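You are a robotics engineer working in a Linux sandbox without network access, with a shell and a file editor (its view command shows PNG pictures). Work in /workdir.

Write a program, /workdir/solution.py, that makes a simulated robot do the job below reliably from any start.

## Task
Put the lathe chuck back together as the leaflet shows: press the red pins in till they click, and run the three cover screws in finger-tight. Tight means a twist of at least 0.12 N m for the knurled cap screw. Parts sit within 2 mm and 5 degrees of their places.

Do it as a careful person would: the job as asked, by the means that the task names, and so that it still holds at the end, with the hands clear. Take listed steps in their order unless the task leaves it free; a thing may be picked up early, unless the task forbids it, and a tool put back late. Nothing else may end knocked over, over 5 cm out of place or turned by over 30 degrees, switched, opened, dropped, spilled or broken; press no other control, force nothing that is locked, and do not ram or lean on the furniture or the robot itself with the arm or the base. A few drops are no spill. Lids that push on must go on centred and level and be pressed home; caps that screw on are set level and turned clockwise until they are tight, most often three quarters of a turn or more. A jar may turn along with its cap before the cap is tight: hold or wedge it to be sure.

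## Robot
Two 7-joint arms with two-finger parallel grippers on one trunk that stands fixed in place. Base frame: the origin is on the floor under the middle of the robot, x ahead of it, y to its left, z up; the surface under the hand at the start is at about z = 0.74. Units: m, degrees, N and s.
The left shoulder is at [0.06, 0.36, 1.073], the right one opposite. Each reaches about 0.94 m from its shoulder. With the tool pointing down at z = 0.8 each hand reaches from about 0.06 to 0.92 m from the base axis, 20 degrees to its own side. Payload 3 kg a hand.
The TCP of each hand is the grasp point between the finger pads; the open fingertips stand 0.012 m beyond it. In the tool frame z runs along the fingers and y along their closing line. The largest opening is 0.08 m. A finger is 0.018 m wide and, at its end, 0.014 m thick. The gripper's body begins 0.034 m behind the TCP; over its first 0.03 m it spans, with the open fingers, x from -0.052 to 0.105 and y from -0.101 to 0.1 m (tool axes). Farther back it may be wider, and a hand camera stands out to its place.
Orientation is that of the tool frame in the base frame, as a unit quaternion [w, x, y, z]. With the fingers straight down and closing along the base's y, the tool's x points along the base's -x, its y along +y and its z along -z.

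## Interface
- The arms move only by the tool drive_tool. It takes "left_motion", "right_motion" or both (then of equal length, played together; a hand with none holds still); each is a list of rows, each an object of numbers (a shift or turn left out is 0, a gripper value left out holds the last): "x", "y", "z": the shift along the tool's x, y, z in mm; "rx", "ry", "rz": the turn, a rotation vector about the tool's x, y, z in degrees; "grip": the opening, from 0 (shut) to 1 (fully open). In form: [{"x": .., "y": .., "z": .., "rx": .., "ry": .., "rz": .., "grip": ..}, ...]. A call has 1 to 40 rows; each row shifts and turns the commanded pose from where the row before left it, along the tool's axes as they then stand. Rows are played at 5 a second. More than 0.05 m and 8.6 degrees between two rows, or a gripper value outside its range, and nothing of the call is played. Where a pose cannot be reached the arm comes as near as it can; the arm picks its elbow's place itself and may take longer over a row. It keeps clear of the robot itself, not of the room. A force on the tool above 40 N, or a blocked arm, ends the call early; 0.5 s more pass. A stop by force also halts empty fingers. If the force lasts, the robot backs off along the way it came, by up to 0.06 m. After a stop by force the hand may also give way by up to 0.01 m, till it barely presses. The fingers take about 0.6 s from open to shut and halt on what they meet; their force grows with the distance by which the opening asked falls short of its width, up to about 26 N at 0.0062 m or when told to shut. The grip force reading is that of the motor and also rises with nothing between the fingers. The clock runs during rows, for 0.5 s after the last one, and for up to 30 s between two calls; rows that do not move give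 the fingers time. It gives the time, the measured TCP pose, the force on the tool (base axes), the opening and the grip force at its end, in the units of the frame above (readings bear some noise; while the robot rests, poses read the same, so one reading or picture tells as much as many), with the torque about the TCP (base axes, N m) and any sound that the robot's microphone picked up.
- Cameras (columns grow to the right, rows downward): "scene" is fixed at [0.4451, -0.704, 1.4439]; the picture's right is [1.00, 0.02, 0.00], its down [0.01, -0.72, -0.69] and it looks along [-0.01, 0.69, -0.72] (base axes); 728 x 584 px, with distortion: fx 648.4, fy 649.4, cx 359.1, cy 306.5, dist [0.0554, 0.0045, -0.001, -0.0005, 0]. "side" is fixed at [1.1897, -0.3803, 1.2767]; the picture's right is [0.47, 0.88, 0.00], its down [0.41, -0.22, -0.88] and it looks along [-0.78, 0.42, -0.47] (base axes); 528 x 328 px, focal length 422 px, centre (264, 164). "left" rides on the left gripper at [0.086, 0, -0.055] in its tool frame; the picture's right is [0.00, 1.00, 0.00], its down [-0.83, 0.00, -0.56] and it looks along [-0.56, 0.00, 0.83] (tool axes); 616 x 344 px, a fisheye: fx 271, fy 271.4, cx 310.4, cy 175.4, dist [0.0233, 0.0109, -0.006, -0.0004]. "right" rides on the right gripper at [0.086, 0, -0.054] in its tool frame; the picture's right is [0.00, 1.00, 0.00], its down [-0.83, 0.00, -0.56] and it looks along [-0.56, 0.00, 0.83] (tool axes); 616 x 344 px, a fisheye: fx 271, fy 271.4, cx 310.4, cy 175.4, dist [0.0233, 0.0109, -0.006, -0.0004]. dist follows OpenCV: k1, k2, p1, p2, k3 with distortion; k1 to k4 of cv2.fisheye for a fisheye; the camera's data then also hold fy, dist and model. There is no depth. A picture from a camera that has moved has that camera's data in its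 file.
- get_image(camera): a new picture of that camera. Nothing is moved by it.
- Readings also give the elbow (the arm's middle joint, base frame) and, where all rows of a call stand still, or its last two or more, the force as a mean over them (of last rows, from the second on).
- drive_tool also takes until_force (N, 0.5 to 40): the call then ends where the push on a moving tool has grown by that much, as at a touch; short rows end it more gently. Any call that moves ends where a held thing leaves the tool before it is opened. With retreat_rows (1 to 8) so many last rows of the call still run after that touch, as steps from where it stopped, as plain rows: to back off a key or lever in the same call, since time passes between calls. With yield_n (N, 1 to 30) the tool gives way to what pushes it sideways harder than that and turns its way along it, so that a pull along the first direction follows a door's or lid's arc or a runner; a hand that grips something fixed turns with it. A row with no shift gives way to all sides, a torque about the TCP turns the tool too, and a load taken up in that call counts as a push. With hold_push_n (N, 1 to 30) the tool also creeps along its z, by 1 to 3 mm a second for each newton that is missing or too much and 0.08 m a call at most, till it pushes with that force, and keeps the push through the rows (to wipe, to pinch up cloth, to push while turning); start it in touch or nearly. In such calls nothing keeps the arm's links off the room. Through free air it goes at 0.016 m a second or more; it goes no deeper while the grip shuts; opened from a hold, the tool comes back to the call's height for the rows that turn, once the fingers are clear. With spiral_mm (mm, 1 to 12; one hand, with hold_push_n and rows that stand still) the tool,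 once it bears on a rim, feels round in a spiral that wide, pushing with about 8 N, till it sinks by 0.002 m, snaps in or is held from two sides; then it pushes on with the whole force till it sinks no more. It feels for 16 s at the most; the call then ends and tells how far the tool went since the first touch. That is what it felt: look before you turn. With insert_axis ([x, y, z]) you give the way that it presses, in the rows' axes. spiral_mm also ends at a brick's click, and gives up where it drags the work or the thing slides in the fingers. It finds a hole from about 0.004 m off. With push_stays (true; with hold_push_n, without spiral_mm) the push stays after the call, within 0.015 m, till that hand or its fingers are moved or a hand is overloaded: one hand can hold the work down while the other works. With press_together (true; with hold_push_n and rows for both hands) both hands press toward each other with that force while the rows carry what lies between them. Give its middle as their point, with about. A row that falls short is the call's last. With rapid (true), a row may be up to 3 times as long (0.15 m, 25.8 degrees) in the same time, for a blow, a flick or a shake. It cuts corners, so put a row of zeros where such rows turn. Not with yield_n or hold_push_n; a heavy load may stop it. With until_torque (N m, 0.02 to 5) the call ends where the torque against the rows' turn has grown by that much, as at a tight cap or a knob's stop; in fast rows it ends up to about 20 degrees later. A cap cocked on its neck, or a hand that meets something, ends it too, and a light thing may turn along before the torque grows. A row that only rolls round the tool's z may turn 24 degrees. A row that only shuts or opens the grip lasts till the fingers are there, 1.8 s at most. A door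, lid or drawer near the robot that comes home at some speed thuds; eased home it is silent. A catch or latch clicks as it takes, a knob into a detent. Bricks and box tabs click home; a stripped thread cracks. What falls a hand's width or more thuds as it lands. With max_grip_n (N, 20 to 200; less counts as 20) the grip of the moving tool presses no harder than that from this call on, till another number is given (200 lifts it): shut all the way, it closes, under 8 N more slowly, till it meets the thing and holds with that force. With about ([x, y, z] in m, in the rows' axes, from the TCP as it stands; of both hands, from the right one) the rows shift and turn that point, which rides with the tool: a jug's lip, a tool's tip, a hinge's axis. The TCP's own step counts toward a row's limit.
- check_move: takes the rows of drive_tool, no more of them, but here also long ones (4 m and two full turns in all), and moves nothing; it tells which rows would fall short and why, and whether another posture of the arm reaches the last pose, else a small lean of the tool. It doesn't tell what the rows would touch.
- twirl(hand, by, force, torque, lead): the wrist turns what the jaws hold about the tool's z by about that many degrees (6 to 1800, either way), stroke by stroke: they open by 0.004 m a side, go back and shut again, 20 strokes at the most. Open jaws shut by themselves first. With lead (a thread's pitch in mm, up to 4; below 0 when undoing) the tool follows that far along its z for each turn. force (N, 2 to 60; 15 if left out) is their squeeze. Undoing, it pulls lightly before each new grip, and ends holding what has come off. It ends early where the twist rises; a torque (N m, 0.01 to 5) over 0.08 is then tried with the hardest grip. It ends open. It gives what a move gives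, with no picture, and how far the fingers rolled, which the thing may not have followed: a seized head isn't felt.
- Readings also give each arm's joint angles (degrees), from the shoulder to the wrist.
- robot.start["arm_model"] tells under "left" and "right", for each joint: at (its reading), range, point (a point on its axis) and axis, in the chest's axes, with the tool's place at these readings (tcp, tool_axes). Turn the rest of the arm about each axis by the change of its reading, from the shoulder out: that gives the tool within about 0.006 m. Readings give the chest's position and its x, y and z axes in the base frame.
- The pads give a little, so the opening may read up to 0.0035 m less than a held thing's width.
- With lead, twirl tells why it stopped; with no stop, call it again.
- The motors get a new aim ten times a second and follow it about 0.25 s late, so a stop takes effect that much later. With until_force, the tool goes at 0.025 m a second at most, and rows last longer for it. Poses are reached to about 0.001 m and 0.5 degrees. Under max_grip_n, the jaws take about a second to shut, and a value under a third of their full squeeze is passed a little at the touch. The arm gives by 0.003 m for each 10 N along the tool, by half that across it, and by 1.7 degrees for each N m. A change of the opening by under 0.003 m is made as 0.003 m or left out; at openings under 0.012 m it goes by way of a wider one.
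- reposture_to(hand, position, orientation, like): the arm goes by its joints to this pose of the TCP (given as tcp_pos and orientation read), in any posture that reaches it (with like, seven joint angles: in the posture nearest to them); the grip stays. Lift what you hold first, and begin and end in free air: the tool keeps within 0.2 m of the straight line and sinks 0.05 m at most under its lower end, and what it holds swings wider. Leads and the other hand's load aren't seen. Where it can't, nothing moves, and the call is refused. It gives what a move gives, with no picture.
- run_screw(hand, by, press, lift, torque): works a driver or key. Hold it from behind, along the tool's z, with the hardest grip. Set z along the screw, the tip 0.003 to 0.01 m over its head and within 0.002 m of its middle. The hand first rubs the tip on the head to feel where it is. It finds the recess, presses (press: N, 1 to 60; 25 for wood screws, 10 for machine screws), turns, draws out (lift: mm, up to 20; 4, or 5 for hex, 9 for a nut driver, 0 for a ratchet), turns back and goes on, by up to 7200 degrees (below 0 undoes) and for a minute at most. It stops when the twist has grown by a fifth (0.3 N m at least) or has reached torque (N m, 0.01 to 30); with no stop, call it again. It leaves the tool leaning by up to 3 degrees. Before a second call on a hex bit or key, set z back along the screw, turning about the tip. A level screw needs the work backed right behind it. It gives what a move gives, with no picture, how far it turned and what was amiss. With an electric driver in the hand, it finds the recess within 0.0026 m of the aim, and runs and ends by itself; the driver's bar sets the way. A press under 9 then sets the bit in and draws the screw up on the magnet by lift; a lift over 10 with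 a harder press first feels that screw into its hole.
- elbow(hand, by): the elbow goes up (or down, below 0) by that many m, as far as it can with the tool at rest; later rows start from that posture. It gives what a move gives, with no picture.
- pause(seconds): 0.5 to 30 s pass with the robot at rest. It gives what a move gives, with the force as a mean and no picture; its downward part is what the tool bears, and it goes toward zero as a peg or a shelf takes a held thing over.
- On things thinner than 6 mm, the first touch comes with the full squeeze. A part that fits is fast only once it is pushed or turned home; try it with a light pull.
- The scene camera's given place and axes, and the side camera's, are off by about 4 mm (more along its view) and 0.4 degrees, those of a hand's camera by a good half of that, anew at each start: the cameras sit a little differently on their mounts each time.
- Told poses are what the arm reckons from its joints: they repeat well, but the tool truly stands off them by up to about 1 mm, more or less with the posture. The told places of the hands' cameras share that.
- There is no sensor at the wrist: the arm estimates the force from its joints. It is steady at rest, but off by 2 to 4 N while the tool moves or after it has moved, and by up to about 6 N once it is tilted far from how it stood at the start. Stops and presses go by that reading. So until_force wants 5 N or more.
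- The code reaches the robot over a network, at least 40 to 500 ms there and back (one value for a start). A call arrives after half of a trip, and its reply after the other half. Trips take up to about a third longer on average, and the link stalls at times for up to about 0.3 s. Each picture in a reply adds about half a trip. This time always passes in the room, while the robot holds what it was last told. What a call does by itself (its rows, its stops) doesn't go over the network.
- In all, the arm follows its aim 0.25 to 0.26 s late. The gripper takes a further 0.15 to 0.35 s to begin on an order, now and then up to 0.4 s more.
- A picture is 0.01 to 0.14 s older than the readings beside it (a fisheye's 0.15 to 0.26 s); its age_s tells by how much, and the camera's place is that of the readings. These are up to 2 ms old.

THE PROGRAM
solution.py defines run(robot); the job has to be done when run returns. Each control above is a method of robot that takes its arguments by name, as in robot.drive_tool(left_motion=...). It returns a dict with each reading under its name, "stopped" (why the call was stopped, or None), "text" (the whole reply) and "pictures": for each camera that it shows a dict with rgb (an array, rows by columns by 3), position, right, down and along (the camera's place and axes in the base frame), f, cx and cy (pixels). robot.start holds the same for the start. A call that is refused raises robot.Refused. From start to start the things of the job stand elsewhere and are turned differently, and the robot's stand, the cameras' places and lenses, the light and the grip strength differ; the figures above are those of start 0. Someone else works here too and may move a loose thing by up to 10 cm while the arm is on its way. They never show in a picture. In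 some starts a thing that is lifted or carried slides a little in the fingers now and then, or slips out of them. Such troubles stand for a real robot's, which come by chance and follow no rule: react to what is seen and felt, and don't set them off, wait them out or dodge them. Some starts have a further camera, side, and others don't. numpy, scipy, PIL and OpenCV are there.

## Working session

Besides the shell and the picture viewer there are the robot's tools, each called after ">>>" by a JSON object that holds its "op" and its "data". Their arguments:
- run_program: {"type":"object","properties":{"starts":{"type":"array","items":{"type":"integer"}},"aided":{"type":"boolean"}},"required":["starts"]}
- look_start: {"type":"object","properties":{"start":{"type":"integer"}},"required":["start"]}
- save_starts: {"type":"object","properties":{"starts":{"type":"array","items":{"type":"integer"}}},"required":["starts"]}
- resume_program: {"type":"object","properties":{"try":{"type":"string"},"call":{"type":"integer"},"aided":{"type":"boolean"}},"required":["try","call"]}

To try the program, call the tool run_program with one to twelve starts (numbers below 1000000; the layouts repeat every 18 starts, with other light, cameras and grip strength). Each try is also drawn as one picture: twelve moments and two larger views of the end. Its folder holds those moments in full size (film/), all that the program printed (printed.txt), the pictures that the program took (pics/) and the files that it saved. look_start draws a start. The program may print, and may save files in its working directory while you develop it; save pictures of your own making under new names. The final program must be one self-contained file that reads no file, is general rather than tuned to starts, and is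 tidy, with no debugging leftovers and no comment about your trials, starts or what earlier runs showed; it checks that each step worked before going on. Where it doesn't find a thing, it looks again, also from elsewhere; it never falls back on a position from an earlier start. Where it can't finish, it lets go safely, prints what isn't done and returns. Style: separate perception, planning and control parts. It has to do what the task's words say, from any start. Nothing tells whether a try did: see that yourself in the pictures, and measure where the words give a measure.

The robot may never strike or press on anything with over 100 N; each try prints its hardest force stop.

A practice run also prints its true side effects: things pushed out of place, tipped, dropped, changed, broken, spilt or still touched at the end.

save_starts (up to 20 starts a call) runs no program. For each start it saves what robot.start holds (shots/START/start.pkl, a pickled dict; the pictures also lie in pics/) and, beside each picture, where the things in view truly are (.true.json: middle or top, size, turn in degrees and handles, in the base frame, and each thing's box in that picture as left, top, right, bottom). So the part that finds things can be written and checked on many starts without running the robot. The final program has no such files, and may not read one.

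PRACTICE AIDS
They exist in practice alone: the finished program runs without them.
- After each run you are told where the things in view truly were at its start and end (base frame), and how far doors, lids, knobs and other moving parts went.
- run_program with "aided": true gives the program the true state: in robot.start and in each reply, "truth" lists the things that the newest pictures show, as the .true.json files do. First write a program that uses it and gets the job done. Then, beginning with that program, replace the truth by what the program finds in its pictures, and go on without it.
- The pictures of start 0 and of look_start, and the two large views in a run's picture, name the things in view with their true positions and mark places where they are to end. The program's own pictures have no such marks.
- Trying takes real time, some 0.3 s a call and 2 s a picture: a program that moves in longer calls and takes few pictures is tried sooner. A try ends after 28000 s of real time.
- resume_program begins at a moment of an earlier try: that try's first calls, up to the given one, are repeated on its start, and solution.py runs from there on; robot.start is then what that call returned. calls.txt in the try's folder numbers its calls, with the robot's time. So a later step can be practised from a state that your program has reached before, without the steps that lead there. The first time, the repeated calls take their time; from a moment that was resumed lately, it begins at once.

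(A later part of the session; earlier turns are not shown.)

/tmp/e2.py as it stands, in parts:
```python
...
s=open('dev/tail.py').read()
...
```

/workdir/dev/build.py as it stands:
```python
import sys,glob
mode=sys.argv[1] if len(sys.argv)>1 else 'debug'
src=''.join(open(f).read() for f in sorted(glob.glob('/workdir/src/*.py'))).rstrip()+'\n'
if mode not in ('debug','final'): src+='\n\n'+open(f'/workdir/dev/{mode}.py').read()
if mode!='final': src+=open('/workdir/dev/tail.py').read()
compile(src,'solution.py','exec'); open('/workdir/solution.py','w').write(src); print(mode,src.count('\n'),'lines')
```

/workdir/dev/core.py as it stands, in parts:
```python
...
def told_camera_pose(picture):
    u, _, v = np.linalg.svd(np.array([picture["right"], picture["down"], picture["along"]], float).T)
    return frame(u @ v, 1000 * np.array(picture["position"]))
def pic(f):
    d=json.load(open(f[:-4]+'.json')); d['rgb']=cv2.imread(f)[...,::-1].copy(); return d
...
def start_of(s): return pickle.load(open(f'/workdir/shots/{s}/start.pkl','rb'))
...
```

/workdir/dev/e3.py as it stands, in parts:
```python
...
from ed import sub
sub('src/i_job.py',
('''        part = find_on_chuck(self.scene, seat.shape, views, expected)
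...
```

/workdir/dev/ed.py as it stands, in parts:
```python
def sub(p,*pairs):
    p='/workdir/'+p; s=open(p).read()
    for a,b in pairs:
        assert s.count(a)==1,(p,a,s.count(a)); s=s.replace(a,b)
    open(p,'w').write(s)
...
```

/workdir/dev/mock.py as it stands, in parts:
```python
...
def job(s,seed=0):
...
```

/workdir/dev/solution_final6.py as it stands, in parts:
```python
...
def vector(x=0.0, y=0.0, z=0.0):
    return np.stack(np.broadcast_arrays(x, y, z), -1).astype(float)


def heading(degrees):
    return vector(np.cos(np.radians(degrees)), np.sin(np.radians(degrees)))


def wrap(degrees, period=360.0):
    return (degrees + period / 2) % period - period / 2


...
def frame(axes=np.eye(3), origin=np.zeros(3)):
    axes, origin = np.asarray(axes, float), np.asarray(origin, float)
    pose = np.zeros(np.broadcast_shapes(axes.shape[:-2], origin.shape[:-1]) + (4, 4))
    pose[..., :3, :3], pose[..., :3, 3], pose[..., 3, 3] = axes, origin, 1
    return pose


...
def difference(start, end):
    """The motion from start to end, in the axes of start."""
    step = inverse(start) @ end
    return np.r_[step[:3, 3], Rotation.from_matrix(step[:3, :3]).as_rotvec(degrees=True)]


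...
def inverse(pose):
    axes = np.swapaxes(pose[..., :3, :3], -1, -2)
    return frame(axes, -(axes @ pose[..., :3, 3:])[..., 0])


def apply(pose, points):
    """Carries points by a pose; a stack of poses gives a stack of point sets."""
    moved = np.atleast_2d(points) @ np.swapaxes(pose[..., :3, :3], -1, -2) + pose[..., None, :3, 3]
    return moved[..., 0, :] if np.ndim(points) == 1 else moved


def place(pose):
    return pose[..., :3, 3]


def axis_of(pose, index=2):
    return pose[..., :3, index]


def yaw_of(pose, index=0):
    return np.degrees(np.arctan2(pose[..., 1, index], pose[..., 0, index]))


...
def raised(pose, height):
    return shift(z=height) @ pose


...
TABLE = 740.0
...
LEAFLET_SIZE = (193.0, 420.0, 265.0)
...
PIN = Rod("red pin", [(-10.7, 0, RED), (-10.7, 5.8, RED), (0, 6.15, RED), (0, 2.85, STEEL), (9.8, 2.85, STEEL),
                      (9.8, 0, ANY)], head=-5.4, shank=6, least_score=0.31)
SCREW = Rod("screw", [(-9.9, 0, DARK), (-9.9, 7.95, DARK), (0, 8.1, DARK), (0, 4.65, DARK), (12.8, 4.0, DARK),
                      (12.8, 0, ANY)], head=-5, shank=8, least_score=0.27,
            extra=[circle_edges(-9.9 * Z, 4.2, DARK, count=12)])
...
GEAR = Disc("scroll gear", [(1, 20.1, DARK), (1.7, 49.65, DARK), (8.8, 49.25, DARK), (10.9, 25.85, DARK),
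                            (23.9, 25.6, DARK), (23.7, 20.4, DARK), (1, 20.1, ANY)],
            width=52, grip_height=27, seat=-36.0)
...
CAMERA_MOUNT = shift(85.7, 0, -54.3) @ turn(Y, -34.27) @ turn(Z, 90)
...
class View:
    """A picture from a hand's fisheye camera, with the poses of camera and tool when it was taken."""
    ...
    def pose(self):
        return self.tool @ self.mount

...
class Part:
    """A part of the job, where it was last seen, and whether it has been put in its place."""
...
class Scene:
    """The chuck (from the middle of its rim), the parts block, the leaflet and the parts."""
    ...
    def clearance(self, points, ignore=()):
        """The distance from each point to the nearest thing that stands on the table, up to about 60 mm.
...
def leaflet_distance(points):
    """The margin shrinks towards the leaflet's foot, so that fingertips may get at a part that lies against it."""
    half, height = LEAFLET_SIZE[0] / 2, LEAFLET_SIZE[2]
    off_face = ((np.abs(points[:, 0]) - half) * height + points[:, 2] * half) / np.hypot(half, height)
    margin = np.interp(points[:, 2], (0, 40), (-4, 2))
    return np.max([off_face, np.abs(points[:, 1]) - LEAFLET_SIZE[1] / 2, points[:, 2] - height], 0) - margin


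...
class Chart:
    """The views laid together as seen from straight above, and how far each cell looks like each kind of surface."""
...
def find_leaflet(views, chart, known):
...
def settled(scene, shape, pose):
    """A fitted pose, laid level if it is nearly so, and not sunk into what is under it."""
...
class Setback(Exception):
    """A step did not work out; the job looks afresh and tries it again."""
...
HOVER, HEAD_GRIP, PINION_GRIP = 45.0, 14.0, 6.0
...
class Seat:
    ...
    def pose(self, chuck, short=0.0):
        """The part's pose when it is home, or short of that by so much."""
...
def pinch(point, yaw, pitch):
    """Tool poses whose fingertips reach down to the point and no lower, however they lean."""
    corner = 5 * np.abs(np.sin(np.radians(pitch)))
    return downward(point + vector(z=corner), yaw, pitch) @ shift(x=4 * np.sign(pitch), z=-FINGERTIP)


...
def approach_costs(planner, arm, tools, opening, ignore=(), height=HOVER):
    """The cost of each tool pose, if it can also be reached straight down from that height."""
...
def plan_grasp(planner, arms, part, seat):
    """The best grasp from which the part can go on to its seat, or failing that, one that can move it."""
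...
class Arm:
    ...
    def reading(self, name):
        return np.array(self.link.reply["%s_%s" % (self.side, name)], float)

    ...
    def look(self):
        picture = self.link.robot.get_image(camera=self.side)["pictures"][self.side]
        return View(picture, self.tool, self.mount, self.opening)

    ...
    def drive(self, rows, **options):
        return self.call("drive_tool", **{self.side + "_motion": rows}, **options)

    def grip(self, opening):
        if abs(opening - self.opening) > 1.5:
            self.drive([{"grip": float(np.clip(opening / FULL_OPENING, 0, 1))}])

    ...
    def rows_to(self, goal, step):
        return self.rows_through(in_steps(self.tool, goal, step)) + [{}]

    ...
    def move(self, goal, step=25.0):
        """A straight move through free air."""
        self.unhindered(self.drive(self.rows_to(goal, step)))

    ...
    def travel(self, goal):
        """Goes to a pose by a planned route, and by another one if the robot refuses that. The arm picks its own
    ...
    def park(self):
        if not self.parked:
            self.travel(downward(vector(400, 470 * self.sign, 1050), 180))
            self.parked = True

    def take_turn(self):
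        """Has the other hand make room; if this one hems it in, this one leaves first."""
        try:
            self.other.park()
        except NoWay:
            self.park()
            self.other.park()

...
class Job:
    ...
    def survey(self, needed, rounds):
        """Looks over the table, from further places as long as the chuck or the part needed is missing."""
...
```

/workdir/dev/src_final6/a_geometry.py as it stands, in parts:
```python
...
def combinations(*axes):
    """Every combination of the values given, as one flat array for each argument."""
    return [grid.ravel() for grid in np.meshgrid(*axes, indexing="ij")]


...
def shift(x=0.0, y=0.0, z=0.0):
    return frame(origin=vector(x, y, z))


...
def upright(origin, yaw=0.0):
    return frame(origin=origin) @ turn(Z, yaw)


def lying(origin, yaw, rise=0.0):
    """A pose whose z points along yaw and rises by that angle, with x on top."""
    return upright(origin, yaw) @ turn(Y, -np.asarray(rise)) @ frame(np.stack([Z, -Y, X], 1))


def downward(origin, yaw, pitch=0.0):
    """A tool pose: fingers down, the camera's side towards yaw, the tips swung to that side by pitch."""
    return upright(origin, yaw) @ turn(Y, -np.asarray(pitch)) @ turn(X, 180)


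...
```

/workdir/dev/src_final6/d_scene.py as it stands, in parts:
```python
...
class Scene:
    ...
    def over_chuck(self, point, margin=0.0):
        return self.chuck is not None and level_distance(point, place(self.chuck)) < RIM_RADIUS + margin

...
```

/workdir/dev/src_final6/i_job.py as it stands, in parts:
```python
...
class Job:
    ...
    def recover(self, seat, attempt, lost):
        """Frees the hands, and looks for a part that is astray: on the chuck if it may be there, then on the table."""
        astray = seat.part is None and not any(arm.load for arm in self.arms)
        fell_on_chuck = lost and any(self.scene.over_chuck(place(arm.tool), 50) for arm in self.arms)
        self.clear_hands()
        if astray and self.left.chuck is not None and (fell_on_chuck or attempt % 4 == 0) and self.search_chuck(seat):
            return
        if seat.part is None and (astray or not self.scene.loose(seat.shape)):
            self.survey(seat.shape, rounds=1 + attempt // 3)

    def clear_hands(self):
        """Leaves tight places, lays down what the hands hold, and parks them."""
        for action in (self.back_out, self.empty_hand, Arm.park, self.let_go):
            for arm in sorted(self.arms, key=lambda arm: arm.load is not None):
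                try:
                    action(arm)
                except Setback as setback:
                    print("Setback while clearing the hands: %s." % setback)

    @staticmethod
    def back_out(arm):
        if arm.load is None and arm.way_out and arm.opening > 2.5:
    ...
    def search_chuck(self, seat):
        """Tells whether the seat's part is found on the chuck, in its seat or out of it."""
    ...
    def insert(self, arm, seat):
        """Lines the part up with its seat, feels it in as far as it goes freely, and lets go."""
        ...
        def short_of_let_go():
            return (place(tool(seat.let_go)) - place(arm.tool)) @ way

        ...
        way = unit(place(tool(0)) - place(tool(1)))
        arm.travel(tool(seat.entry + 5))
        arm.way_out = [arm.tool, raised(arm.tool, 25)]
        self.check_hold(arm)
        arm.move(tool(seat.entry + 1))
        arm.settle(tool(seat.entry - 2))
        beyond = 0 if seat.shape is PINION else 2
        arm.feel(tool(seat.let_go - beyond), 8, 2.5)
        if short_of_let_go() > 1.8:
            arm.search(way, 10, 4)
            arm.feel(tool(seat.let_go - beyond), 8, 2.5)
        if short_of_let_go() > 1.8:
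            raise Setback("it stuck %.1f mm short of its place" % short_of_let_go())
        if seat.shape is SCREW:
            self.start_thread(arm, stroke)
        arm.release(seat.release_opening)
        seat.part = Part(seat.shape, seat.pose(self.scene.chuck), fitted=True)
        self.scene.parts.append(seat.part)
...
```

View /workdir/dev/s1.png

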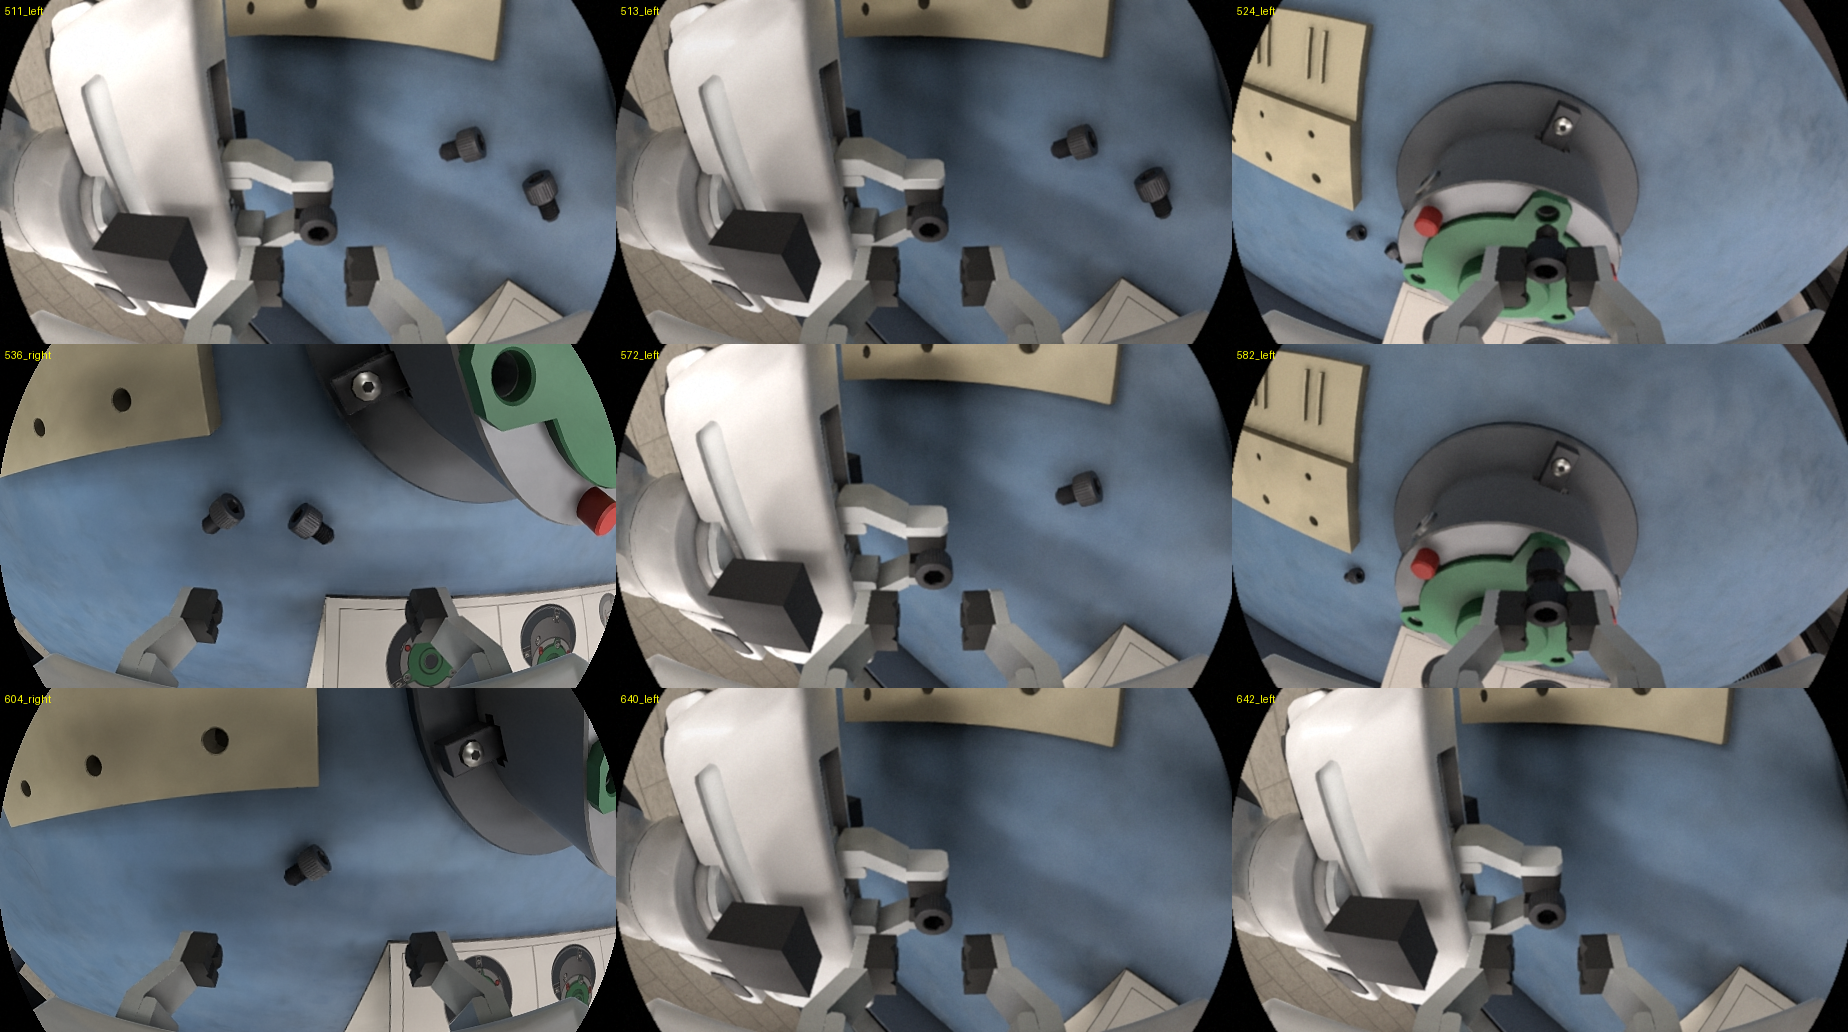

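```bash
cd /workdir && python - <<'E'
import sys; sys.path.insert(0,'dev')
from ed import sub
sub('src/i_job.py',('''        astray = seat.part is None and not any(arm.load for arm in self.arms)
        fell_on_chuck = lost and any(self.scene.over_chuck(place(arm.tool), 50) for arm in self.arms)
        self.clear_hands()
        if astray and self.left.chuck is not None and (fell_on_chuck or attempt % 4 == 0) and self.search_chuck(seat):
            return
''','''        holding = any(arm.load for arm in self.arms)
        at_chuck = any(self.scene.over_chuck(place(arm.tool), 50) for arm in self.arms)
        lost = self.clear_hands() or lost
        astray = seat.part is None and (lost or not holding)
        may_be_on_chuck = self.left.chuck is not None and (lost and at_chuck or attempt % 4 == 0)
        if astray and may_be_on_chuck and self.search_chuck(seat):
            return
'''),('''        """Leaves tight places, lays down what the hands hold, and parks them."""
''','''        """Leaves tight places, lays down what the hands hold, and parks them; tells whether a part got lost in that."""
        lost = False
'''),('''                    print("Setback while clearing the hands: %s." % setback)
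''','''                    print("Setback while clearing the hands: %s." % setback)
                    lost = lost or isinstance(setback, Lost)
        return lost
'''),('''        if short_of_let_go() > 1.8:
            raise Setback("it stuck''','''        if short_of_let_go() > (1.8 if isinstance(seat.shape, Disc) else 3):  # a rod's depth is felt afterwards
            raise Setback("it stuck'''))
E
sed -n 135,319p src/d_scene.py; grep -n "LEAFLET" src/b_shapes.py
```

```text
    CELL = 2.5
    GRID = vector(*np.meshgrid(np.arange(150, 1150, CELL), np.arange(-720, 720, CELL), indexing="ij"))

    def __init__(self, views, scene, height):
        self.points = self.GRID + vector(z=height)
        total, weights = 0, 1e-6
        for view in views:
            pixels, sight = view.project(self.points), place(view.pose) - self.points
            seen = view.in_picture(pixels) & (view.sample(pixels, hidden_mask(view, scene) * np.float32(1)) == 0)
            tone = tone_of(view.rgb)
            around = cv2.medianBlur(np.clip(45 * tone[..., 2], 0, 255).astype(np.uint8), 41) / np.float32(45)
            layers = view.sample(pixels, np.dstack([tone, tone[..., 2] - around]))
            layers[..., :3] -= self.table_tone(layers[seen][:, :3])
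            weight = seen * (400 * sight[..., 2] / (sight ** 2).sum(-1)) ** 4
            total, weights = total + layers * weight[..., None], weights + weight
        red, blue, light, contrast = np.moveaxis(total / weights[..., None], -1, 0)
        warm = ramp(red - blue, 0.10, 0.22)
        self.table = (weights > 1e-3) * (1 - warm) * ramp(-red - blue, 0.42, 0.22) * ramp(light, -0.9, -0.5)
        on_table = self.table_top()
        red, blue, contrast, warm = red * on_table, blue * on_table, contrast * on_table, warm * on_table
        self.red = ramp(red + blue, 0.2, 0.6)
        self.green = ramp(-red - blue, 0.22, 0.42)
        self.orange = ramp(np.minimum(red, -blue), 0.22, 0.36)
        self.beige = ramp(-blue, 0.21, 0.27) * ramp(red, 0.08, 0.16) * (1 - self.orange)
        self.grey = warm * ramp(-blue, 0.29, 0.23) * (1 - self.red)
        self.pale, self.dusky = self.grey * ramp(light, -0.6, -0.2), self.grey * ramp(light, 0.1, -0.25)
        self.dark = ramp(contrast, -0.15, -0.65) * (1 - self.red) * (1 - self.green) * (1 - self.orange)
        self.table *= on_table * (1 - self.dark)

    def table_top(self):
        """The cells within the table's outline."""
        solid = cv2.morphologyEx((self.table > 0.5).astype(np.uint8), cv2.MORPH_OPEN, np.ones((15, 15), np.uint8))
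        if solid.any():
            cv2.fillConvexPoly(solid, cv2.convexHull(cv2.findNonZero(solid)), 1)
        return solid

    @staticmethod
    def table_tone(tones):
        """The table is the large, bright, blue surface."""
        tones = tones[tones[:, 2] > np.percentile(tones[:, 2], 90) - 0.9]
        blueness = tones[:, 1] - tones[:, 0]
        return np.median(tones[blueness > np.percentile(blueness, 92) - 0.14], 0)

    def mean(self, layer, region, extent, yaw=0.0):
        """The mean of a layer over a region, given as a test of (x, y), laid on every cell in turn."""
        steps = np.arange(-int(extent / self.CELL), int(extent / self.CELL) + 1) * self.CELL
        local = apply(turn(Z, -yaw), vector(*np.meshgrid(steps, steps, indexing="ij")))
        kernel = region(local[..., 0], local[..., 1]).astype(np.float32)
        return cv2.filter2D(layer.astype(np.float32), -1, kernel / kernel.sum(), borderType=cv2.BORDER_CONSTANT)

    def ring_mean(self, layer, inner, outer):
        return self.mean(layer, lambda x, y: (np.hypot(x, y) >= inner) & (np.hypot(x, y) <= outer), outer)

    def box_mean(self, layer, x_range, half_width, yaw):
        return self.mean(layer, lambda x, y: (x >= x_range[0]) & (x <= x_range[1]) & (np.abs(y) <= half_width),
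                         np.hypot(np.abs(x_range).max(), half_width), yaw)

    def peaks(self, score_at, least, count, apart, yaws=(0.0,)):
        """The best places by a score that may depend on the yaw, as poses on the chart's surface."""
        scores = np.array([score_at(yaw) for yaw in yaws[:len(yaws) if count > 0 else 1]])
        best, found = scores.max(0), []
        while len(found) < count and best.max() > least:
            cell = np.unravel_index(best.argmax(), best.shape)
            found.append(upright(self.points[cell], yaws[scores[:, cell[0], cell[1]].argmax()]))
            best[level_distance(self.points, self.points[cell]) < apart] = 0
        return found


ON_TABLE = (8, 8, 0.5, 0.01, 0.01, 5)


def likeliest(shape, views, guesses, known, reach):
    """The best of some guesses at a thing on the table, or where it was known to be if none of them fits."""
    guesses = list(guesses) + ([] if known is None else [known])
    fit = best_fit(shape, views, guesses, ON_TABLE, reach) if guesses else None
    return fit.pose if fit and fit.score > shape.least_score else known


def find_leaflet(views, chart, known):
    front, half = -LEAFLET_SIZE[0] / 2, LEAFLET_SIZE[1] / 2

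    def score(yaw):
        foot = chart.box_mean(chart.pale, (front, front + 40), half, yaw)
        return 2 * foot - chart.box_mean(chart.pale, (front - 30, front + 40), half + 30, yaw) - 0.5
    guesses = [peak @ shift(y=along) for peak in chart.peaks(score, 0.25, 2, 80, np.arange(-40, 41, 4))
               for along in range(-60, 61, 20)]
    return likeliest(LEAFLET, views, guesses, known, 8)


def find_block(views, chart, known):
    x, y = np.array(BLOCK_SIZE) / 2
    peaks = chart.peaks(lambda yaw: chart.box_mean(chart.beige, (-x, x), y, yaw), 0.45, 1, 1, range(0, 180, 6))
    guesses = [raised(peak, TABLE - peak[2, 3]) @ turn(Z, yaw) for peak in peaks for yaw in (0, 180, -4, 176, 4, 184)]
    return likeliest(BLOCK, views, guesses, known, 5)


def find_chuck(views, scene):
    chart = Chart(views, scene, TABLE + RIM_HEIGHT)
    score = chart.ring_mean(chart.pale, 50, RIM_RADIUS) - chart.ring_mean(chart.pale, 105, 135)
    guesses = [peak @ shift(*nudge) @ turn(Z, yaw) for peak in chart.peaks(lambda _: score, 0.25, 2, 100)
               for nudge in ((0, 0), (12, 0), (-12, 0), (0, 12), (0, -12)) for yaw in (0, 30)]
    if not guesses:
        return None
    centred = best_fit(CHUCK, views, guesses, (10, 10, 1, 0.01, 0.01, 5), reach=7)
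    fit = best_fit(CHUCK, views, centred.pose @ turn(Z, np.arange(0, 120, 5)), (2, 2, 1, 0.01, 0.01, 3), reach=2.5)
    return fit.pose if fit.score > 0.17 else None


def cradles(block):
    """The poses in which the block's three cradles hold a pinion."""
    return block @ lying(vector(-66.3, CRADLE_PLACES, CRADLE_HEIGHT), 0)


def find_discs(views, chart, wanted):
    def band(layer, inner, outer):
        return chart.ring_mean(layer, inner, outer) - chart.ring_mean(layer, outer + 7, outer + 16)

    shining = np.maximum(chart.orange, chart.beige)
    scores = {GEAR: lambda: band(np.maximum(chart.dusky, 0.6 * chart.grey), 24, 47),
              RING: lambda: np.maximum(band(chart.orange, 20, 26),
                                       band(shining, 20, 26) - chart.ring_mean(shining, 0, 14)),
              COVER: lambda: chart.ring_mean(chart.green, 18, 50)}
    for shape in wanted:
        yaws = np.arange(0, 120, 12) if shape is COVER else [0]
        guesses = [raised(peak, -7) @ turn(Z, yaw)
                   for peak in chart.peaks(lambda _: scores[shape](), 0.2, 3, 60) for yaw in yaws]
        fit = best_fit(shape, views, guesses, (6, 6, 3, 3, 3, 6)) if guesses else None
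        if fit and fit.score > shape.least_score:
            yield Part(shape, fit.pose)


def find_rods(chart, scene, wanted):
    """The likeliest places of the pinions, pins and screws. A close look has to tell how each one lies."""
    def away_from(parts, gap):
        return np.min([np.ones(chart.points.shape[:2])] + [
            part.shape.distance(apply(inverse(part.pose), chart.points)) > gap for part in parts], 0)

    def guesses(shape, score_at, least, apart, yaws=(0.0,)):
        doubt = 0.6 ** sum(level_distance(chart.points, spot) < 12 for kind, spot in scene.dismissed if kind is shape)
        count = wanted.get(shape, 0) - sum(part.shape is shape for part in found)
        return [Part(shape, lying(place(peak), yaw_of(peak)) @ shift(z=-shape.middle))
                for peak in chart.peaks(lambda yaw: doubt * clear * score_at(yaw), least, count, apart, yaws)]

    plain = chuck_distance(apply(inverse(scene.chuck), chart.points)) > 3
    steel, found = np.maximum(chart.grey, chart.dark), []
    if scene.block is not None:
        cradled = [Part(PINION, pose) for pose in cradles(scene.block)]
        found += [part for part in cradled if (steel - 0.55)[away_from([part], -1) == 0].sum() > 0]
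        plain = plain * away_from(cradled, 9)
        on_block = apply(inverse(scene.block), chart.points)[..., :2]
        off_outline = np.abs((np.abs(on_block) - np.array(BLOCK_SIZE) / 2).max(-1))
        steel = np.where(off_outline < 9, chart.dark, steel)
        for hole in apply(scene.block, BLOCK_HOLES):
            plain = plain * (level_distance(chart.points, hole) > 7)
    bare = np.maximum(chart.table, scene.support(chart.points) > TABLE)
    clear = away_from(scene.parts, 3) * ramp(chart.ring_mean(bare, 14, 45), 0.25, 0.5)
    clear *= chart.points[..., 0] < scene.back_wall - 30
    bar = steel * away_from(found, 9) * (level_distance(chart.points, place(scene.chuck)) > PLATE_RADIUS + 2)
    standing = 0.3 * ramp(chart.ring_mean(bar * plain * (1 - chart.red), 0, 8), 0.2, 0.7)
    found += guesses(PINION, lambda yaw: np.maximum(
        1.3 * chart.box_mean(bar, (-21, 21), 7, yaw) - 0.8 * chart.box_mean(bar, (-32, 32), 20, yaw), standing),
        0.15, 35, range(0, 180, 15))
    dark = chart.dark * plain * away_from(found, 4)
    found += guesses(PIN, lambda _: chart.ring_mean(chart.red, 0, 5), 0.12, 14)
    return found + guesses(SCREW, lambda _: chart.ring_mean(dark, 0, 8) - chart.ring_mean(dark, 18, 26) / 2, 0.15, 18)


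def read_scene(scene, views, wanted):
    """Brings the scene up to date from overview pictures. `wanted` tells how many of each part are still loose."""
    known, scene.leaflet = scene.leaflet, None
    chart = Chart(views, scene, TABLE)
    scene.leaflet = find_leaflet(views, chart, known)
    if scene.chuck is None:
        scene.back_wall = max((chart.table_top() * chart.points[..., 0]).max() - 20, scene.back_wall)
        scene.chuck = find_chuck(views, scene)
    if scene.chuck is None:
        return
    scene.block = find_block(views, Chart(views, scene, TABLE + np.mean(BLOCK_STEPS)), scene.block)
    chart = Chart(views, scene, scene.support(Chart.GRID) + 7)
    scene.free_table = chart.points[chart.ring_mean(chart.table, 0, 45) > 0.93] * [1, 1, 0] + TABLE * Z
    scene.parts = [part for part in scene.parts if part.fitted or scene.over_chuck(part.centre)]
    scene.parts += find_discs(views, chart, [shape for shape in (GEAR, RING, COVER) if shape in wanted])
    scene.parts += find_rods(chart, scene, wanted)


138:LEAFLET_SIZE = (193.0, 420.0, 265.0)
168:    x, y, height = LEAFLET_SIZE[0] / 2, LEAFLET_SIZE[1] / 2, LEAFLET_SIZE[2]
199:LEAFLET = Shape("leaflet", extra=leaflet_edges())
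```

```bash
cd /workdir/dev && cat > dz0.py <<'E'
from mock import *
d='/workdir/runs/051_start25206/pics/'
def V(n):
    f=d+n+'.png'; h='left' if 'left' in n else 'right'; p=pic(f)
    return p,h
import json
st=start_of(6)
views=[]
for h,names in (('left',['448_left','450_left','710_left','712_left']),('right',['453_right','455_right'])):
    p0=pic(d+'000_%s.png'%h)
    # told mount from the start's tool pose (same layout)
    q=st[h+'_orientation']; T=frame(Rotation.from_quat([*q[1:],q[0]]).as_matrix(),1000*np.array(st[h+'_tcp_pos']))
    tm=inverse(T)@told_camera_pose(p0); print(h,difference(CAMERA_MOUNT,tm))
    for n in names:
        p=pic(d+n+'.png'); v=View(p,told_camera_pose(p)@inverse(tm),tm,80.); views.append(v)
sc=Scene(); L=find_leaflet(views,Chart(views,sc,TABLE),None); print('leaflet',place(L),yaw_of(L))
print('screw in leaflet frame',apply(inverse(L),vector(788,54,748)))
for s in range(18):
    J=job(s); print(s,place(J.scene.chuck)[:2],place(J.scene.leaflet)[:2],round(yaw_of(J.scene.leaflet)),apply(inverse(J.scene.leaflet),place(J.scene.chuck))[:2])
E
timeout 500 python dz0.py
```

```text
left [ 17.3  -87.11 -47.62   0.02  -0.     0.04]
right [-47.4   73.18  61.48  -0.     0.01   0.04]
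leaflet [907.67  -7.41 740.54] 1.3308469336260724
screw in leaflet frame [-118.22   64.17    7.46]
0 [520. 100.] [845.  52.] 10 [-311.73  103.71]
1 [570. 100.] [872. 158.] -13 [-281.21 -124.45]
2 [520.  50.] [808. 155.] 4 [-294.62  -84.65]
3 [470.  50.] [767. 131.] -2 [-293.99  -91.32]
4 [570.   0.] [836. -14.] -2 [-266.33    4.71]
5 [470. -50.] [707.  27.] 8 [-245.41  -43.27]
6 [620.  50.] [906. -10.] 2 [-283.73   69.94]
7 [470.   0.] [759. 119.] -5 [-277.53 -143.74]
8 [470. 100.] [767. 171.] 1 [-298.19  -65.81]
9 [520. 100.] [786. 207.] 0 [-266. -107.]
10 [520.   0.] [818. -11.] 9 [-292.61   57.48]
11 [470.  50.] [782. 117.] -7 [-301.51 -104.52]
12 [620. 100.] [930. 135.] 10 [-311.37   19.36]
13 [570.  50.] [874.  53.] 2 [-303.92    7.61]
14 [570. 150.] [864. 221.] -5 [-286.69  -96.35]
15 [570. -50.] [900. 150.] 0 [-330. -200.]
16 [520. -50.] [821. -74.] -4 [-301.94    2.94]
17 [470.   0.] [756. -36.] -7 [-288.26    0.88]
```

```bash
cd /workdir/dev && cat > dz1.py <<'E'
from mock import *
def assembled(s,L=None):
    J=job(s); sc=J.scene
    if L is not None: sc.leaflet=L
    sc.parts=[Part(seat.shape,seat.pose(sc.chuck),True) for seat in J.seats[:-1]]
    return J
if __name__=='__main__':
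    J=assembled(6,upright(vector(907.7,-7.4,740),1.3)); sc=J.scene; P=J.planner
    for yaw in (106,-74):
        p=settled(sc,SCREW,lying(vector(788,54,748),yaw)@shift(z=-SCREW.middle)); part=Part(SCREW,p)
        t=time.time()
        try: g=plan_grasp(P,J.arms,part,J.seats[-1]); print('ok',g)
        except Setback as e: print(e,time.time()-t)
        turned,pitch=combinations(np.arange(0,360,5),np.arange(-45,46,3))
        aim=apply(p,SCREW.head*Z)
        for sw,out in ((0,7),(5.5,9.8),(-5.5,9.8)):
            tools=downward(aim,turned,pitch)@shift(x=-sw,z=-out)
            room,above=np.hstack([P.room(tools[i:i+200],28) for i in range(0,len(tools),200)])
            k=np.argsort(-np.minimum(room,above+5))[:6]
            print(sw,out,[(int(turned[i]),int(pitch[i]),round(room[i],1),round(above[i],1)) for i in k])
E
timeout 500 python dz1.py; grep -n "def downward" -A6 ../src/a_geometry.py; grep -n "def finger_boxes" -A8 ../src/*.py
```

```text
no hand can get at the screw 11.385437726974487
0 7 [(25, 36, np.float64(-1.4), np.float64(-2.0)), (340, 36, np.float64(-1.9), np.float64(-2.0)), (20, 36, np.float64(-2.5), np.float64(-2.0)), (335, 36, np.float64(-3.4), np.float64(-2.0)), (15, 36, np.float64(-3.4), np.float64(-2.0)), (25, 33, np.float64(-4.1), np.float64(-1.8))]
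5.5 9.8 [(340, 33, np.float64(0.4), np.float64(-2.4)), (20, 33, np.float64(0.3), np.float64(-2.4)), (335, 33, np.float64(-1.1), np.float64(-2.4)), (25, 33, np.float64(-2.7), np.float64(-2.4)), (5, 33, np.float64(-3.5), np.float64(-2.4)), (15, 33, np.float64(-3.6), np.float64(-2.4))]
-5.5 9.8 [(340, 36, np.float64(0.8), np.float64(3.5)), (20, 36, np.float64(0.5), np.float64(3.5)), (25, 36, np.float64(0.1), np.float64(3.5)), (350, 36, np.float64(-0.1), np.float64(3.5)), (5, 36, np.float64(-0.1), np.float64(3.5)), (15, 36, np.float64(-0.2), np.float64(3.5))]
no hand can get at the screw 11.354223728179932
0 7 [(25, 33, np.float64(-1.1), np.float64(-1.8)), (0, 33, np.float64(-1.2), np.float64(-1.8)), (340, 33, np.float64(-1.5), np.float64(-1.8)), (355, 33, np.float64(-1.9), np.float64(-1.8)), (20, 33, np.float64(-1.9), np.float64(-1.8)), (345, 33, np.float64(-2.1), np.float64(-1.8))]
5.5 9.8 [(25, 33, np.float64(-1.2), np.float64(-2.4)), (335, 30, np.float64(-1.5), np.float64(-1.9)), (25, 30, np.float64(-1.7), np.float64(-1.9)), (340, 30, np.float64(-2.1), np.float64(-1.9)), (345, 30, np.float64(-2.7), np.float64(-1.9)), (10, 30, np.float64(-2.7), np.float64(-1.9))]
-5.5 9.8 [(345, 36, np.float64(2.8), np.float64(3.5)), (340, 36, np.float64(2.5), np.float64(3.5)), (25, 36, np.float64(1.6), np.float64(3.5)), (15, 36, np.float64(-0.9), np.float64(3.5)), (0, 36, np.float64(-1.0), np.float64(3.5)), (355, 36, np.float64(-1.5), np.float64(3.5))]
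123:def downward(origin, yaw, pitch=0.0):
124-    """A tool pose: fingers down, the camera's side towards yaw, the tips swung to that side by pitch."""
125-    return upright(origin, yaw) @ turn(Y, -np.asarray(pitch)) @ turn(X, 180)
126-
127-
128-def raised(pose, height):
129-    return shift(z=height) @ pose
../src/b_shapes.py:207:def finger_boxes(opening):
../src/b_shapes.py-208-    """The fingers as boxes (low corner, high corner) in the tool's frame."""
../src/b_shapes.py-209-    steps = np.array([[(-PAD_HALF, 0, PAD_BACK), (PAD_HALF, FINGER_THICKNESS, FINGERTIP)],
../src/b_shapes.py-210-                      [(-10, 9, -15), (10, 21, PAD_BACK)], [(-11, 12, -34), (11, 28, -15)]]) + opening / 2 * Y
../src/b_shapes.py-211-    return np.concatenate([steps, np.sort(steps * [1, -1, 1], axis=1)])
../src/b_shapes.py-212-
../src/b_shapes.py-213-
../src/b_shapes.py-214-def pad_shape(opening, mount):
../src/b_shapes.py-215-    """The edges of the dark finger pads, in the frame of a camera with this mount."""
```

```bash
cd /workdir/dev && cat > dz2.py <<'E'
from dz1 import *
def sample(s,n,seed):
    rng=np.random.default_rng(seed*100+s); J=assembled(s,upright(vector(907.7,-7.4,740),1.3) if s==6 else None); sc=J.scene; out=[]
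    cy=apply(inverse(sc.leaflet),place(sc.chuck))[1]
    while len(out)<n:
        sh=(SCREW,PIN)[len(out)%2]; d=rng.uniform(6,40); y=rng.uniform(-150,150)+cy
        if abs(y)>205: continue
        c=apply(sc.leaflet,vector(-96.5-d,y,sh.radius)); p=lying(c,rng.uniform(0,360))@shift(z=-sh.middle)
        p=settled(sc,sh,p)
        if leaflet_distance(apply(inverse(sc.leaflet)@p,sh.skin)).min()<3: continue
        if sc.clearance(apply(p,sh.skin)).min()<0: continue
        out.append((Part(sh,p),d,y-cy))
    return J,out
def fine(part,turns,pitches,sides,outs,spares=(5,)):
    shape=part.shape
    turned, pitch, sideways, outward = combinations(turns,pitches,sides,outs)
    bearing = yaw_of(part.pose, 2) + turned
    along = shape.head + (shape.middle - shape.head) * np.abs(heading(turned)[:, 1]) * np.hypot(*axis_of(part.pose)[:2])
    aim, across = apply(part.pose, along[:, None] * Z), heading(bearing + 90)
    reach = ((apply(part.pose, shape.skin) - aim[:, None]) * across[:, None]).sum(-1)
    aim += across * (reach.max(1) + reach.min(1))[:, None] / 2
    tools = downward(aim, bearing, pitch) @ shift(x=-sideways, z=-outward)
    return tools,np.ptp(reach,axis=1).max()+5,np.c_[wrap(bearing),pitch,sideways,outward]
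def best(J,part,tools,op,par):
    P=J.planner
    keep=np.abs(par[:,0])<75; tools,par=tools[keep],par[keep]
    room,above=np.hstack([P.room(tools[i:i+200],op) for i in range(0,len(tools),200)])
    room=np.where(above>-0.1,room,-99); i=np.argsort(-room)[:30]
    ok=False
    if room[i[0]]>0: ok=any(np.isfinite(approach_costs(P,a,tools[i],op)).any() for a in J.arms)
    return room[i[0]],ok,par[i[0]]
if __name__=='__main__':
  for s in map(int,sys.argv[1:]):
    J,S=sample(s,12,0)
    for part,d,y in S:
        a=best(J,part,*fine(part,range(0,360,15),(-22,-11,0,6,12,18,25,34,45),(-5.5,0,5.5),(5.5,7,8.5,9.8)))
        b=best(J,part,*fine(part,range(0,360,10),range(12,55,3),(-6.5,0),(7,8.5,9.8)))
        print(s,part.shape.name[-3:],'d%2d y%4d'%(d,y),'now %5.1f %s'%a[:2],a[2],'fine %5.1f %s'%b[:2],b[2],flush=True)
E
(timeout 560 python dz2.py 6 5 12 > /tmp/a.txt 2>&1 &  timeout 560 python dz2.py 4 13 17 > /tmp/b.txt 2>&1; wait); cat /tmp/a.txt /tmp/b.txt
```

```text
6 rew d24 y -47 now   2.2 True [-2.14 34.    0.    9.8 ] fine   3.7 True [ 2.86 36.   -6.5   9.8 ]
6 pin d27 y  52 now   2.6 True [-1.21 34.   -5.5   9.8 ] fine   2.5 False [-1.21 36.   -6.5   9.8 ]
6 rew d29 y-113 now  10.4 True [-11.38  34.     0.     9.8 ] fine  12.8 True [-11.38  39.    -6.5    9.8 ]
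6 pin d34 y-147 now   7.7 True [-7.64 34.   -5.5   8.5 ] fine   9.1 True [-7.64 33.   -6.5   8.5 ]
6 rew d34 y  85 now   6.8 True [ 2.31 34.   -5.5   8.5 ] fine  11.3 True [ 7.31 33.   -6.5   9.8 ]
6 pin d13 y 104 now   2.0 False [ 5.7 45.  -5.5  9.8] fine   2.6 False [ 5.7 45.  -6.5  9.8]
6 rew d27 y-113 now   7.8 True [-22.92  45.    -5.5    9.8 ] fine  12.8 True [-12.92  39.    -6.5    9.8 ]
6 pin d22 y  77 now  -1.9 False [29.35 45.   -5.5   9.8 ] fine   5.3 True [ 4.35 39.   -6.5   9.8 ]
6 rew d 9 y 109 now   3.6 False [ 5.28 45.   -5.5   9.8 ] fine   3.7 False [ 0.28 42.   -6.5   9.8 ]
6 pin d20 y  26 now  -2.8 False [24.89 34.   -5.5   9.8 ] fine  -0.1 False [24.89 36.   -6.5   9.8 ]
6 rew d20 y 116 now   5.8 False [13.49 45.   -5.5   9.8 ] fine   6.6 True [13.49 39.    0.    9.8 ]
6 pin d15 y 118 now   4.0 False [10.27 45.   -5.5   9.8 ] fine   4.5 True [10.27 45.   -6.5   9.8 ]
5 rew d33 y  92 now  -5.6 False [20.52 34.   -5.5   7.  ] fine  -1.7 False [15.52 33.   -6.5   7.  ]
5 pin d15 y-133 now  -0.1 False [-11.99  45.    -5.5    9.8 ] fine   1.0 False [-1.99 42.   -6.5   7.  ]
5 rew d19 y-136 now   3.0 True [47.55 34.    0.    9.8 ] fine   6.4 True [-12.45  39.    -6.5    9.8 ]
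5 pin d39 y  45 now -10.9 False [ 9.42 25.   -5.5   8.5 ] fine -10.5 False [44.42 24.   -6.5   9.8 ]
5 rew d20 y 142 now   0.4 True [-21.84  45.    -5.5    9.8 ] fine   5.5 True [-16.84  42.    -6.5    9.8 ]
5 pin d34 y -32 now -11.9 False [42.49 34.   -5.5   8.5 ] fine -10.8 False [-2.51 33.   -6.5   9.8 ]
5 rew d29 y-131 now   4.8 True [50.01 34.    0.    9.8 ] fine   6.4 True [-9.99 39.   -6.5   8.5 ]
5 pin d15 y 113 now  -4.8 False [ 8.12 34.   -5.5   9.8 ] fine  -1.1 False [23.12 36.   -6.5   9.8 ]
5 rew d29 y 111 now  -1.0 False [21.83 34.   -5.5   9.8 ] fine   1.2 True [21.83 33.   -6.5   9.8 ]
5 pin d36 y 111 now  -2.3 False [36.67 25.   -5.5   9.8 ] fine   2.9 True [26.67 30.   -6.5   9.8 ]
5 rew d30 y-149 now   8.1 True [46.21 34.    0.    9.8 ] fine   9.4 True [-8.79 39.   -6.5   9.8 ]
5 pin d20 y -89 now  -4.3 False [-3.02 34.   -5.5   9.8 ] fine  -4.9 False [ 6.98 36.   -6.5   9.8 ]
12 rew d14 y 134 now   8.5 True [ 8.16 45.   -5.5   9.8 ] fine   8.6 True [ 8.16 48.   -6.5   9.8 ]
12 pin d12 y -45 now   5.5 False [ 7.99 45.   -5.5   9.8 ] fine   4.5 False [12.99 45.   -6.5   9.8 ]
12 rew d28 y-115 now  14.8 True [-7.33 45.   -5.5   9.8 ] fine  19.5 True [ 2.67 39.    0.    9.8 ]
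12 pin d35 y-149 now  20.1 True [-0.07 45.   -5.5   9.8 ] fine  20.8 True [ 4.93 42.   -6.5   9.8 ]
12 rew d21 y  -9 now   6.3 False [18.91 45.   -5.5   8.5 ] fine  10.1 False [ 3.91 39.   -6.5   9.8 ]
12 pin d14 y -93 now   5.2 False [16.38 45.   -5.5   9.8 ] fine   7.6 True [11.38 48.   -6.5   9.8 ]
12 rew d38 y 126 now  17.3 True [-13.11  34.     0.     9.8 ] fine  22.3 True [26.89 39.   -6.5   9.8 ]
12 pin d35 y -27 now  10.5 True [-11.02  34.    -5.5    9.8 ] fine  11.9 True [28.98 36.   -6.5   9.8 ]
12 rew d32 y  48 now  12.3 True [10.38 34.    0.    9.8 ] fine  13.0 True [10.38 36.   -6.5   9.8 ]
12 pin d12 y-109 now   4.7 True [ 4.91 45.   -5.5   9.8 ] fine   5.4 True [ 4.91 51.   -6.5   9.8 ]
12 rew d26 y -24 now   5.9 False [11.6 34.   0.   9.8] fine  11.4 False [16.6 39.  -6.5  9.8]
12 pin d11 y  84 now   5.2 False [14.23 45.   -5.5   9.8 ] fine   6.4 False [ 9.23 45.   -6.5   9.8 ]
4 rew d38 y   3 now  -9.9 False [21.45 25.   -5.5   7.  ] fine  -7.9 False [31.45 21.   -6.5   8.5 ]
4 pin d33 y -97 now   4.5 True [-16.21  34.    -5.5    9.8 ] fine   5.9 True [-16.21  33.    -6.5    9.8 ]
4 rew d24 y 120 now   1.0 True [21.78 34.    0.    9.8 ] fine   6.2 True [11.78 39.   -6.5   9.8 ]
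4 pin d20 y  86 now  -0.9 False [ 9.3 34.  -5.5  9.8] fine   3.0 True [ 4.3 36.  -6.5  9.8]
4 rew d18 y 140 now   8.1 True [-25.55  45.    -5.5    9.8 ] fine  10.1 True [-25.55  39.     0.     9.8 ]
4 pin d12 y  32 now  -9.2 False [-1.25 45.   -5.5   9.8 ] fine  -7.0 False [-6.25 39.   -6.5   9.8 ]
4 rew d38 y  49 now  -6.3 False [-11.98  25.    -5.5    9.8 ] fine  -6.6 False [18.02 24.   -6.5   9.8 ]
4 pin d22 y  -1 now  -8.2 False [-29.92  34.    -5.5    9.8 ] fine  -7.4 False [-29.92  36.    -6.5    9.8 ]
4 rew d38 y -45 now  -6.3 False [ 5.56 25.   -5.5   9.8 ] fine  -5.7 False [-29.44  24.    -6.5    8.5 ]
4 pin d23 y  42 now  -7.1 False [-21.92  34.    -5.5    8.5 ] fine  -5.4 False [-21.92  30.    -6.5    9.8 ]
4 rew d25 y -69 now  -1.0 False [ 4.72 34.   -5.5   9.8 ] fine   0.5 True [ 4.72 33.   -6.5   9.8 ]
4 pin d22 y  52 now  -3.5 False [21.37 34.   -5.5   9.8 ] fine  -2.7 False [21.37 36.   -6.5   8.5 ]
13 rew d35 y 106 now  14.0 True [ 6.97 34.    0.    9.8 ] fine  19.6 True [11.97 39.   -6.5   8.5 ]
13 pin d14 y-126 now   9.3 True [-4.27 45.   -5.5   9.8 ] fine  10.7 True [ 0.73 45.   -6.5   9.8 ]
13 rew d26 y-149 now  15.6 True [-17.25  45.    -5.5    9.8 ] fine  19.9 True [-2.25 42.   -6.5   9.8 ]
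13 pin d39 y -64 now  13.5 True [ 7.92 34.   -5.5   9.8 ] fine  11.8 True [ 2.92 33.   -6.5   9.8 ]
13 rew d 8 y -18 now   0.3 False [-5.63 45.   -5.5   9.8 ] fine   2.1 False [ 4.37 45.   -6.5   9.8 ]
13 pin d19 y   5 now   0.4 False [-2.87 45.   -5.5   8.5 ] fine   7.2 True [12.13 39.   -6.5   9.8 ]
13 rew d33 y   0 now   7.5 True [-15.62  34.    -5.5    9.8 ] fine   7.1 True [-20.62  33.    -6.5    9.8 ]
13 pin d32 y 143 now  15.5 True [-16.2  45.   -5.5   9.8] fine  17.2 True [ 3.8 42.  -6.5  9.8]
13 rew d31 y 147 now  18.7 True [25.85 45.   -5.5   9.8 ] fine  23.2 True [20.85 39.    0.    9.8 ]
13 pin d26 y 140 now  12.0 True [-17.76  45.    -5.5    9.8 ] fine  15.9 False [12.24 42.   -6.5   9.8 ]
13 rew d13 y  15 now   4.6 False [ 5.04 45.   -5.5   9.8 ] fine   6.6 True [ 0.04 45.   -6.5   9.8 ]
13 pin d24 y  14 now   4.2 True [18.55 34.   -5.5   9.8 ] fine   5.8 True [18.55 36.   -6.5   9.8 ]
17 rew d18 y -85 now  -2.7 False [-26.1  45.   -5.5   5.5] fine   0.0 True [-11.1  39.   -6.5   9.8]
17 pin d20 y  33 now  -3.5 False [-4.9 34.  -5.5  9.8] fine   0.3 True [-4.9 36.  -6.5  9.8]
17 rew d 8 y 149 now   1.0 True [-0.36 45.   -5.5   9.8 ] fine   2.9 True [-10.36  48.    -6.5    9.8 ]
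17 pin d 6 y -96 now  -8.8 False [-30.63  45.    -5.5    9.8 ] fine  -4.5 False [-20.63  51.    -6.5    9.8 ]
17 rew d21 y  20 now  -2.2 False [12.69 34.    0.    9.8 ] fine   0.4 True [-17.31  39.    -6.5    9.8 ]
17 pin d37 y  94 now  10.3 True [ 9.42 34.   -5.5   9.8 ] fine   9.9 True [ 4.42 36.   -6.5   8.5 ]
17 rew d12 y -42 now  -1.0 False [10.33 45.   -5.5   8.5 ] fine   2.0 True [-9.67 39.   -6.5   9.8 ]
17 pin d17 y 147 now   9.3 True [-6.32 45.   -5.5   9.8 ] fine   8.9 True [-6.32 45.   -6.5   9.8 ]
17 rew d14 y  47 now   0.3 False [-2.32 45.   -5.5   5.5 ] fine   2.8 True [-2.32 42.   -6.5   8.5 ]
17 pin d23 y -66 now  -1.1 False [-28.23  34.    -5.5    9.8 ] fine   2.0 True [-23.23  36.    -6.5    9.8 ]
17 rew d22 y  45 now  -1.6 False [-14.79  34.     0.     9.8 ] fine   2.6 True [-14.79  36.     0.     9.8 ]
17 pin d10 y 122 now   3.3 False [ 6.2 45.  -5.5  9.8] fine   5.7 True [-3.8 42.  -6.5  9.8]
```

```bash
cd /workdir && cat > dev/x_leaf.py <<'E'
def run(robot):
    J = Job(robot); sc, P, arm = J.scene, J.planner, J.left
    J.survey(GEAR, 1)
    arm.take_turn(); arm.grip(0)
    print('leaflet', place(sc.leaflet), yaw_of(sc.leaflet))
    y, pitch = combinations(np.arange(60, 201, 20), (30, 36, 42, 48))
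    tools = sc.leaflet @ pinch(vector(-LEAFLET_SIZE[0] / 2 - 14, y, 14), 0, pitch)
    cost = approach_costs(P, arm, tools, 0) + y / 100
    k = cost.argmin(); tool = tools[k]; print('chosen', y[k], pitch[k], cost[k], place(tool))
    arm.travel(raised(tool, HOVER)); arm.move(tool, 10); arm.look()
    way = axis_of(sc.leaflet, 0)
    for d in (10, 16, 22, 30, 40):
        st = arm.drive(arm.rows_to(frame(origin=d * way) @ tool, 2) + [{}] * 2, until_force=8)
        print(d, (place(arm.tool) - place(tool)) @ way, arm.reading('force'), st and st[:90])
        if st: break
    arm.look(); arm.move(tool, 10); arm.move(raised(tool, HOVER)); arm.park()
    J.survey(GEAR, 1)
    print('leaflet', place(sc.leaflet), yaw_of(sc.leaflet))
E
python dev/build.py x_leaf
```

```text
x_leaf 2285 lines
```

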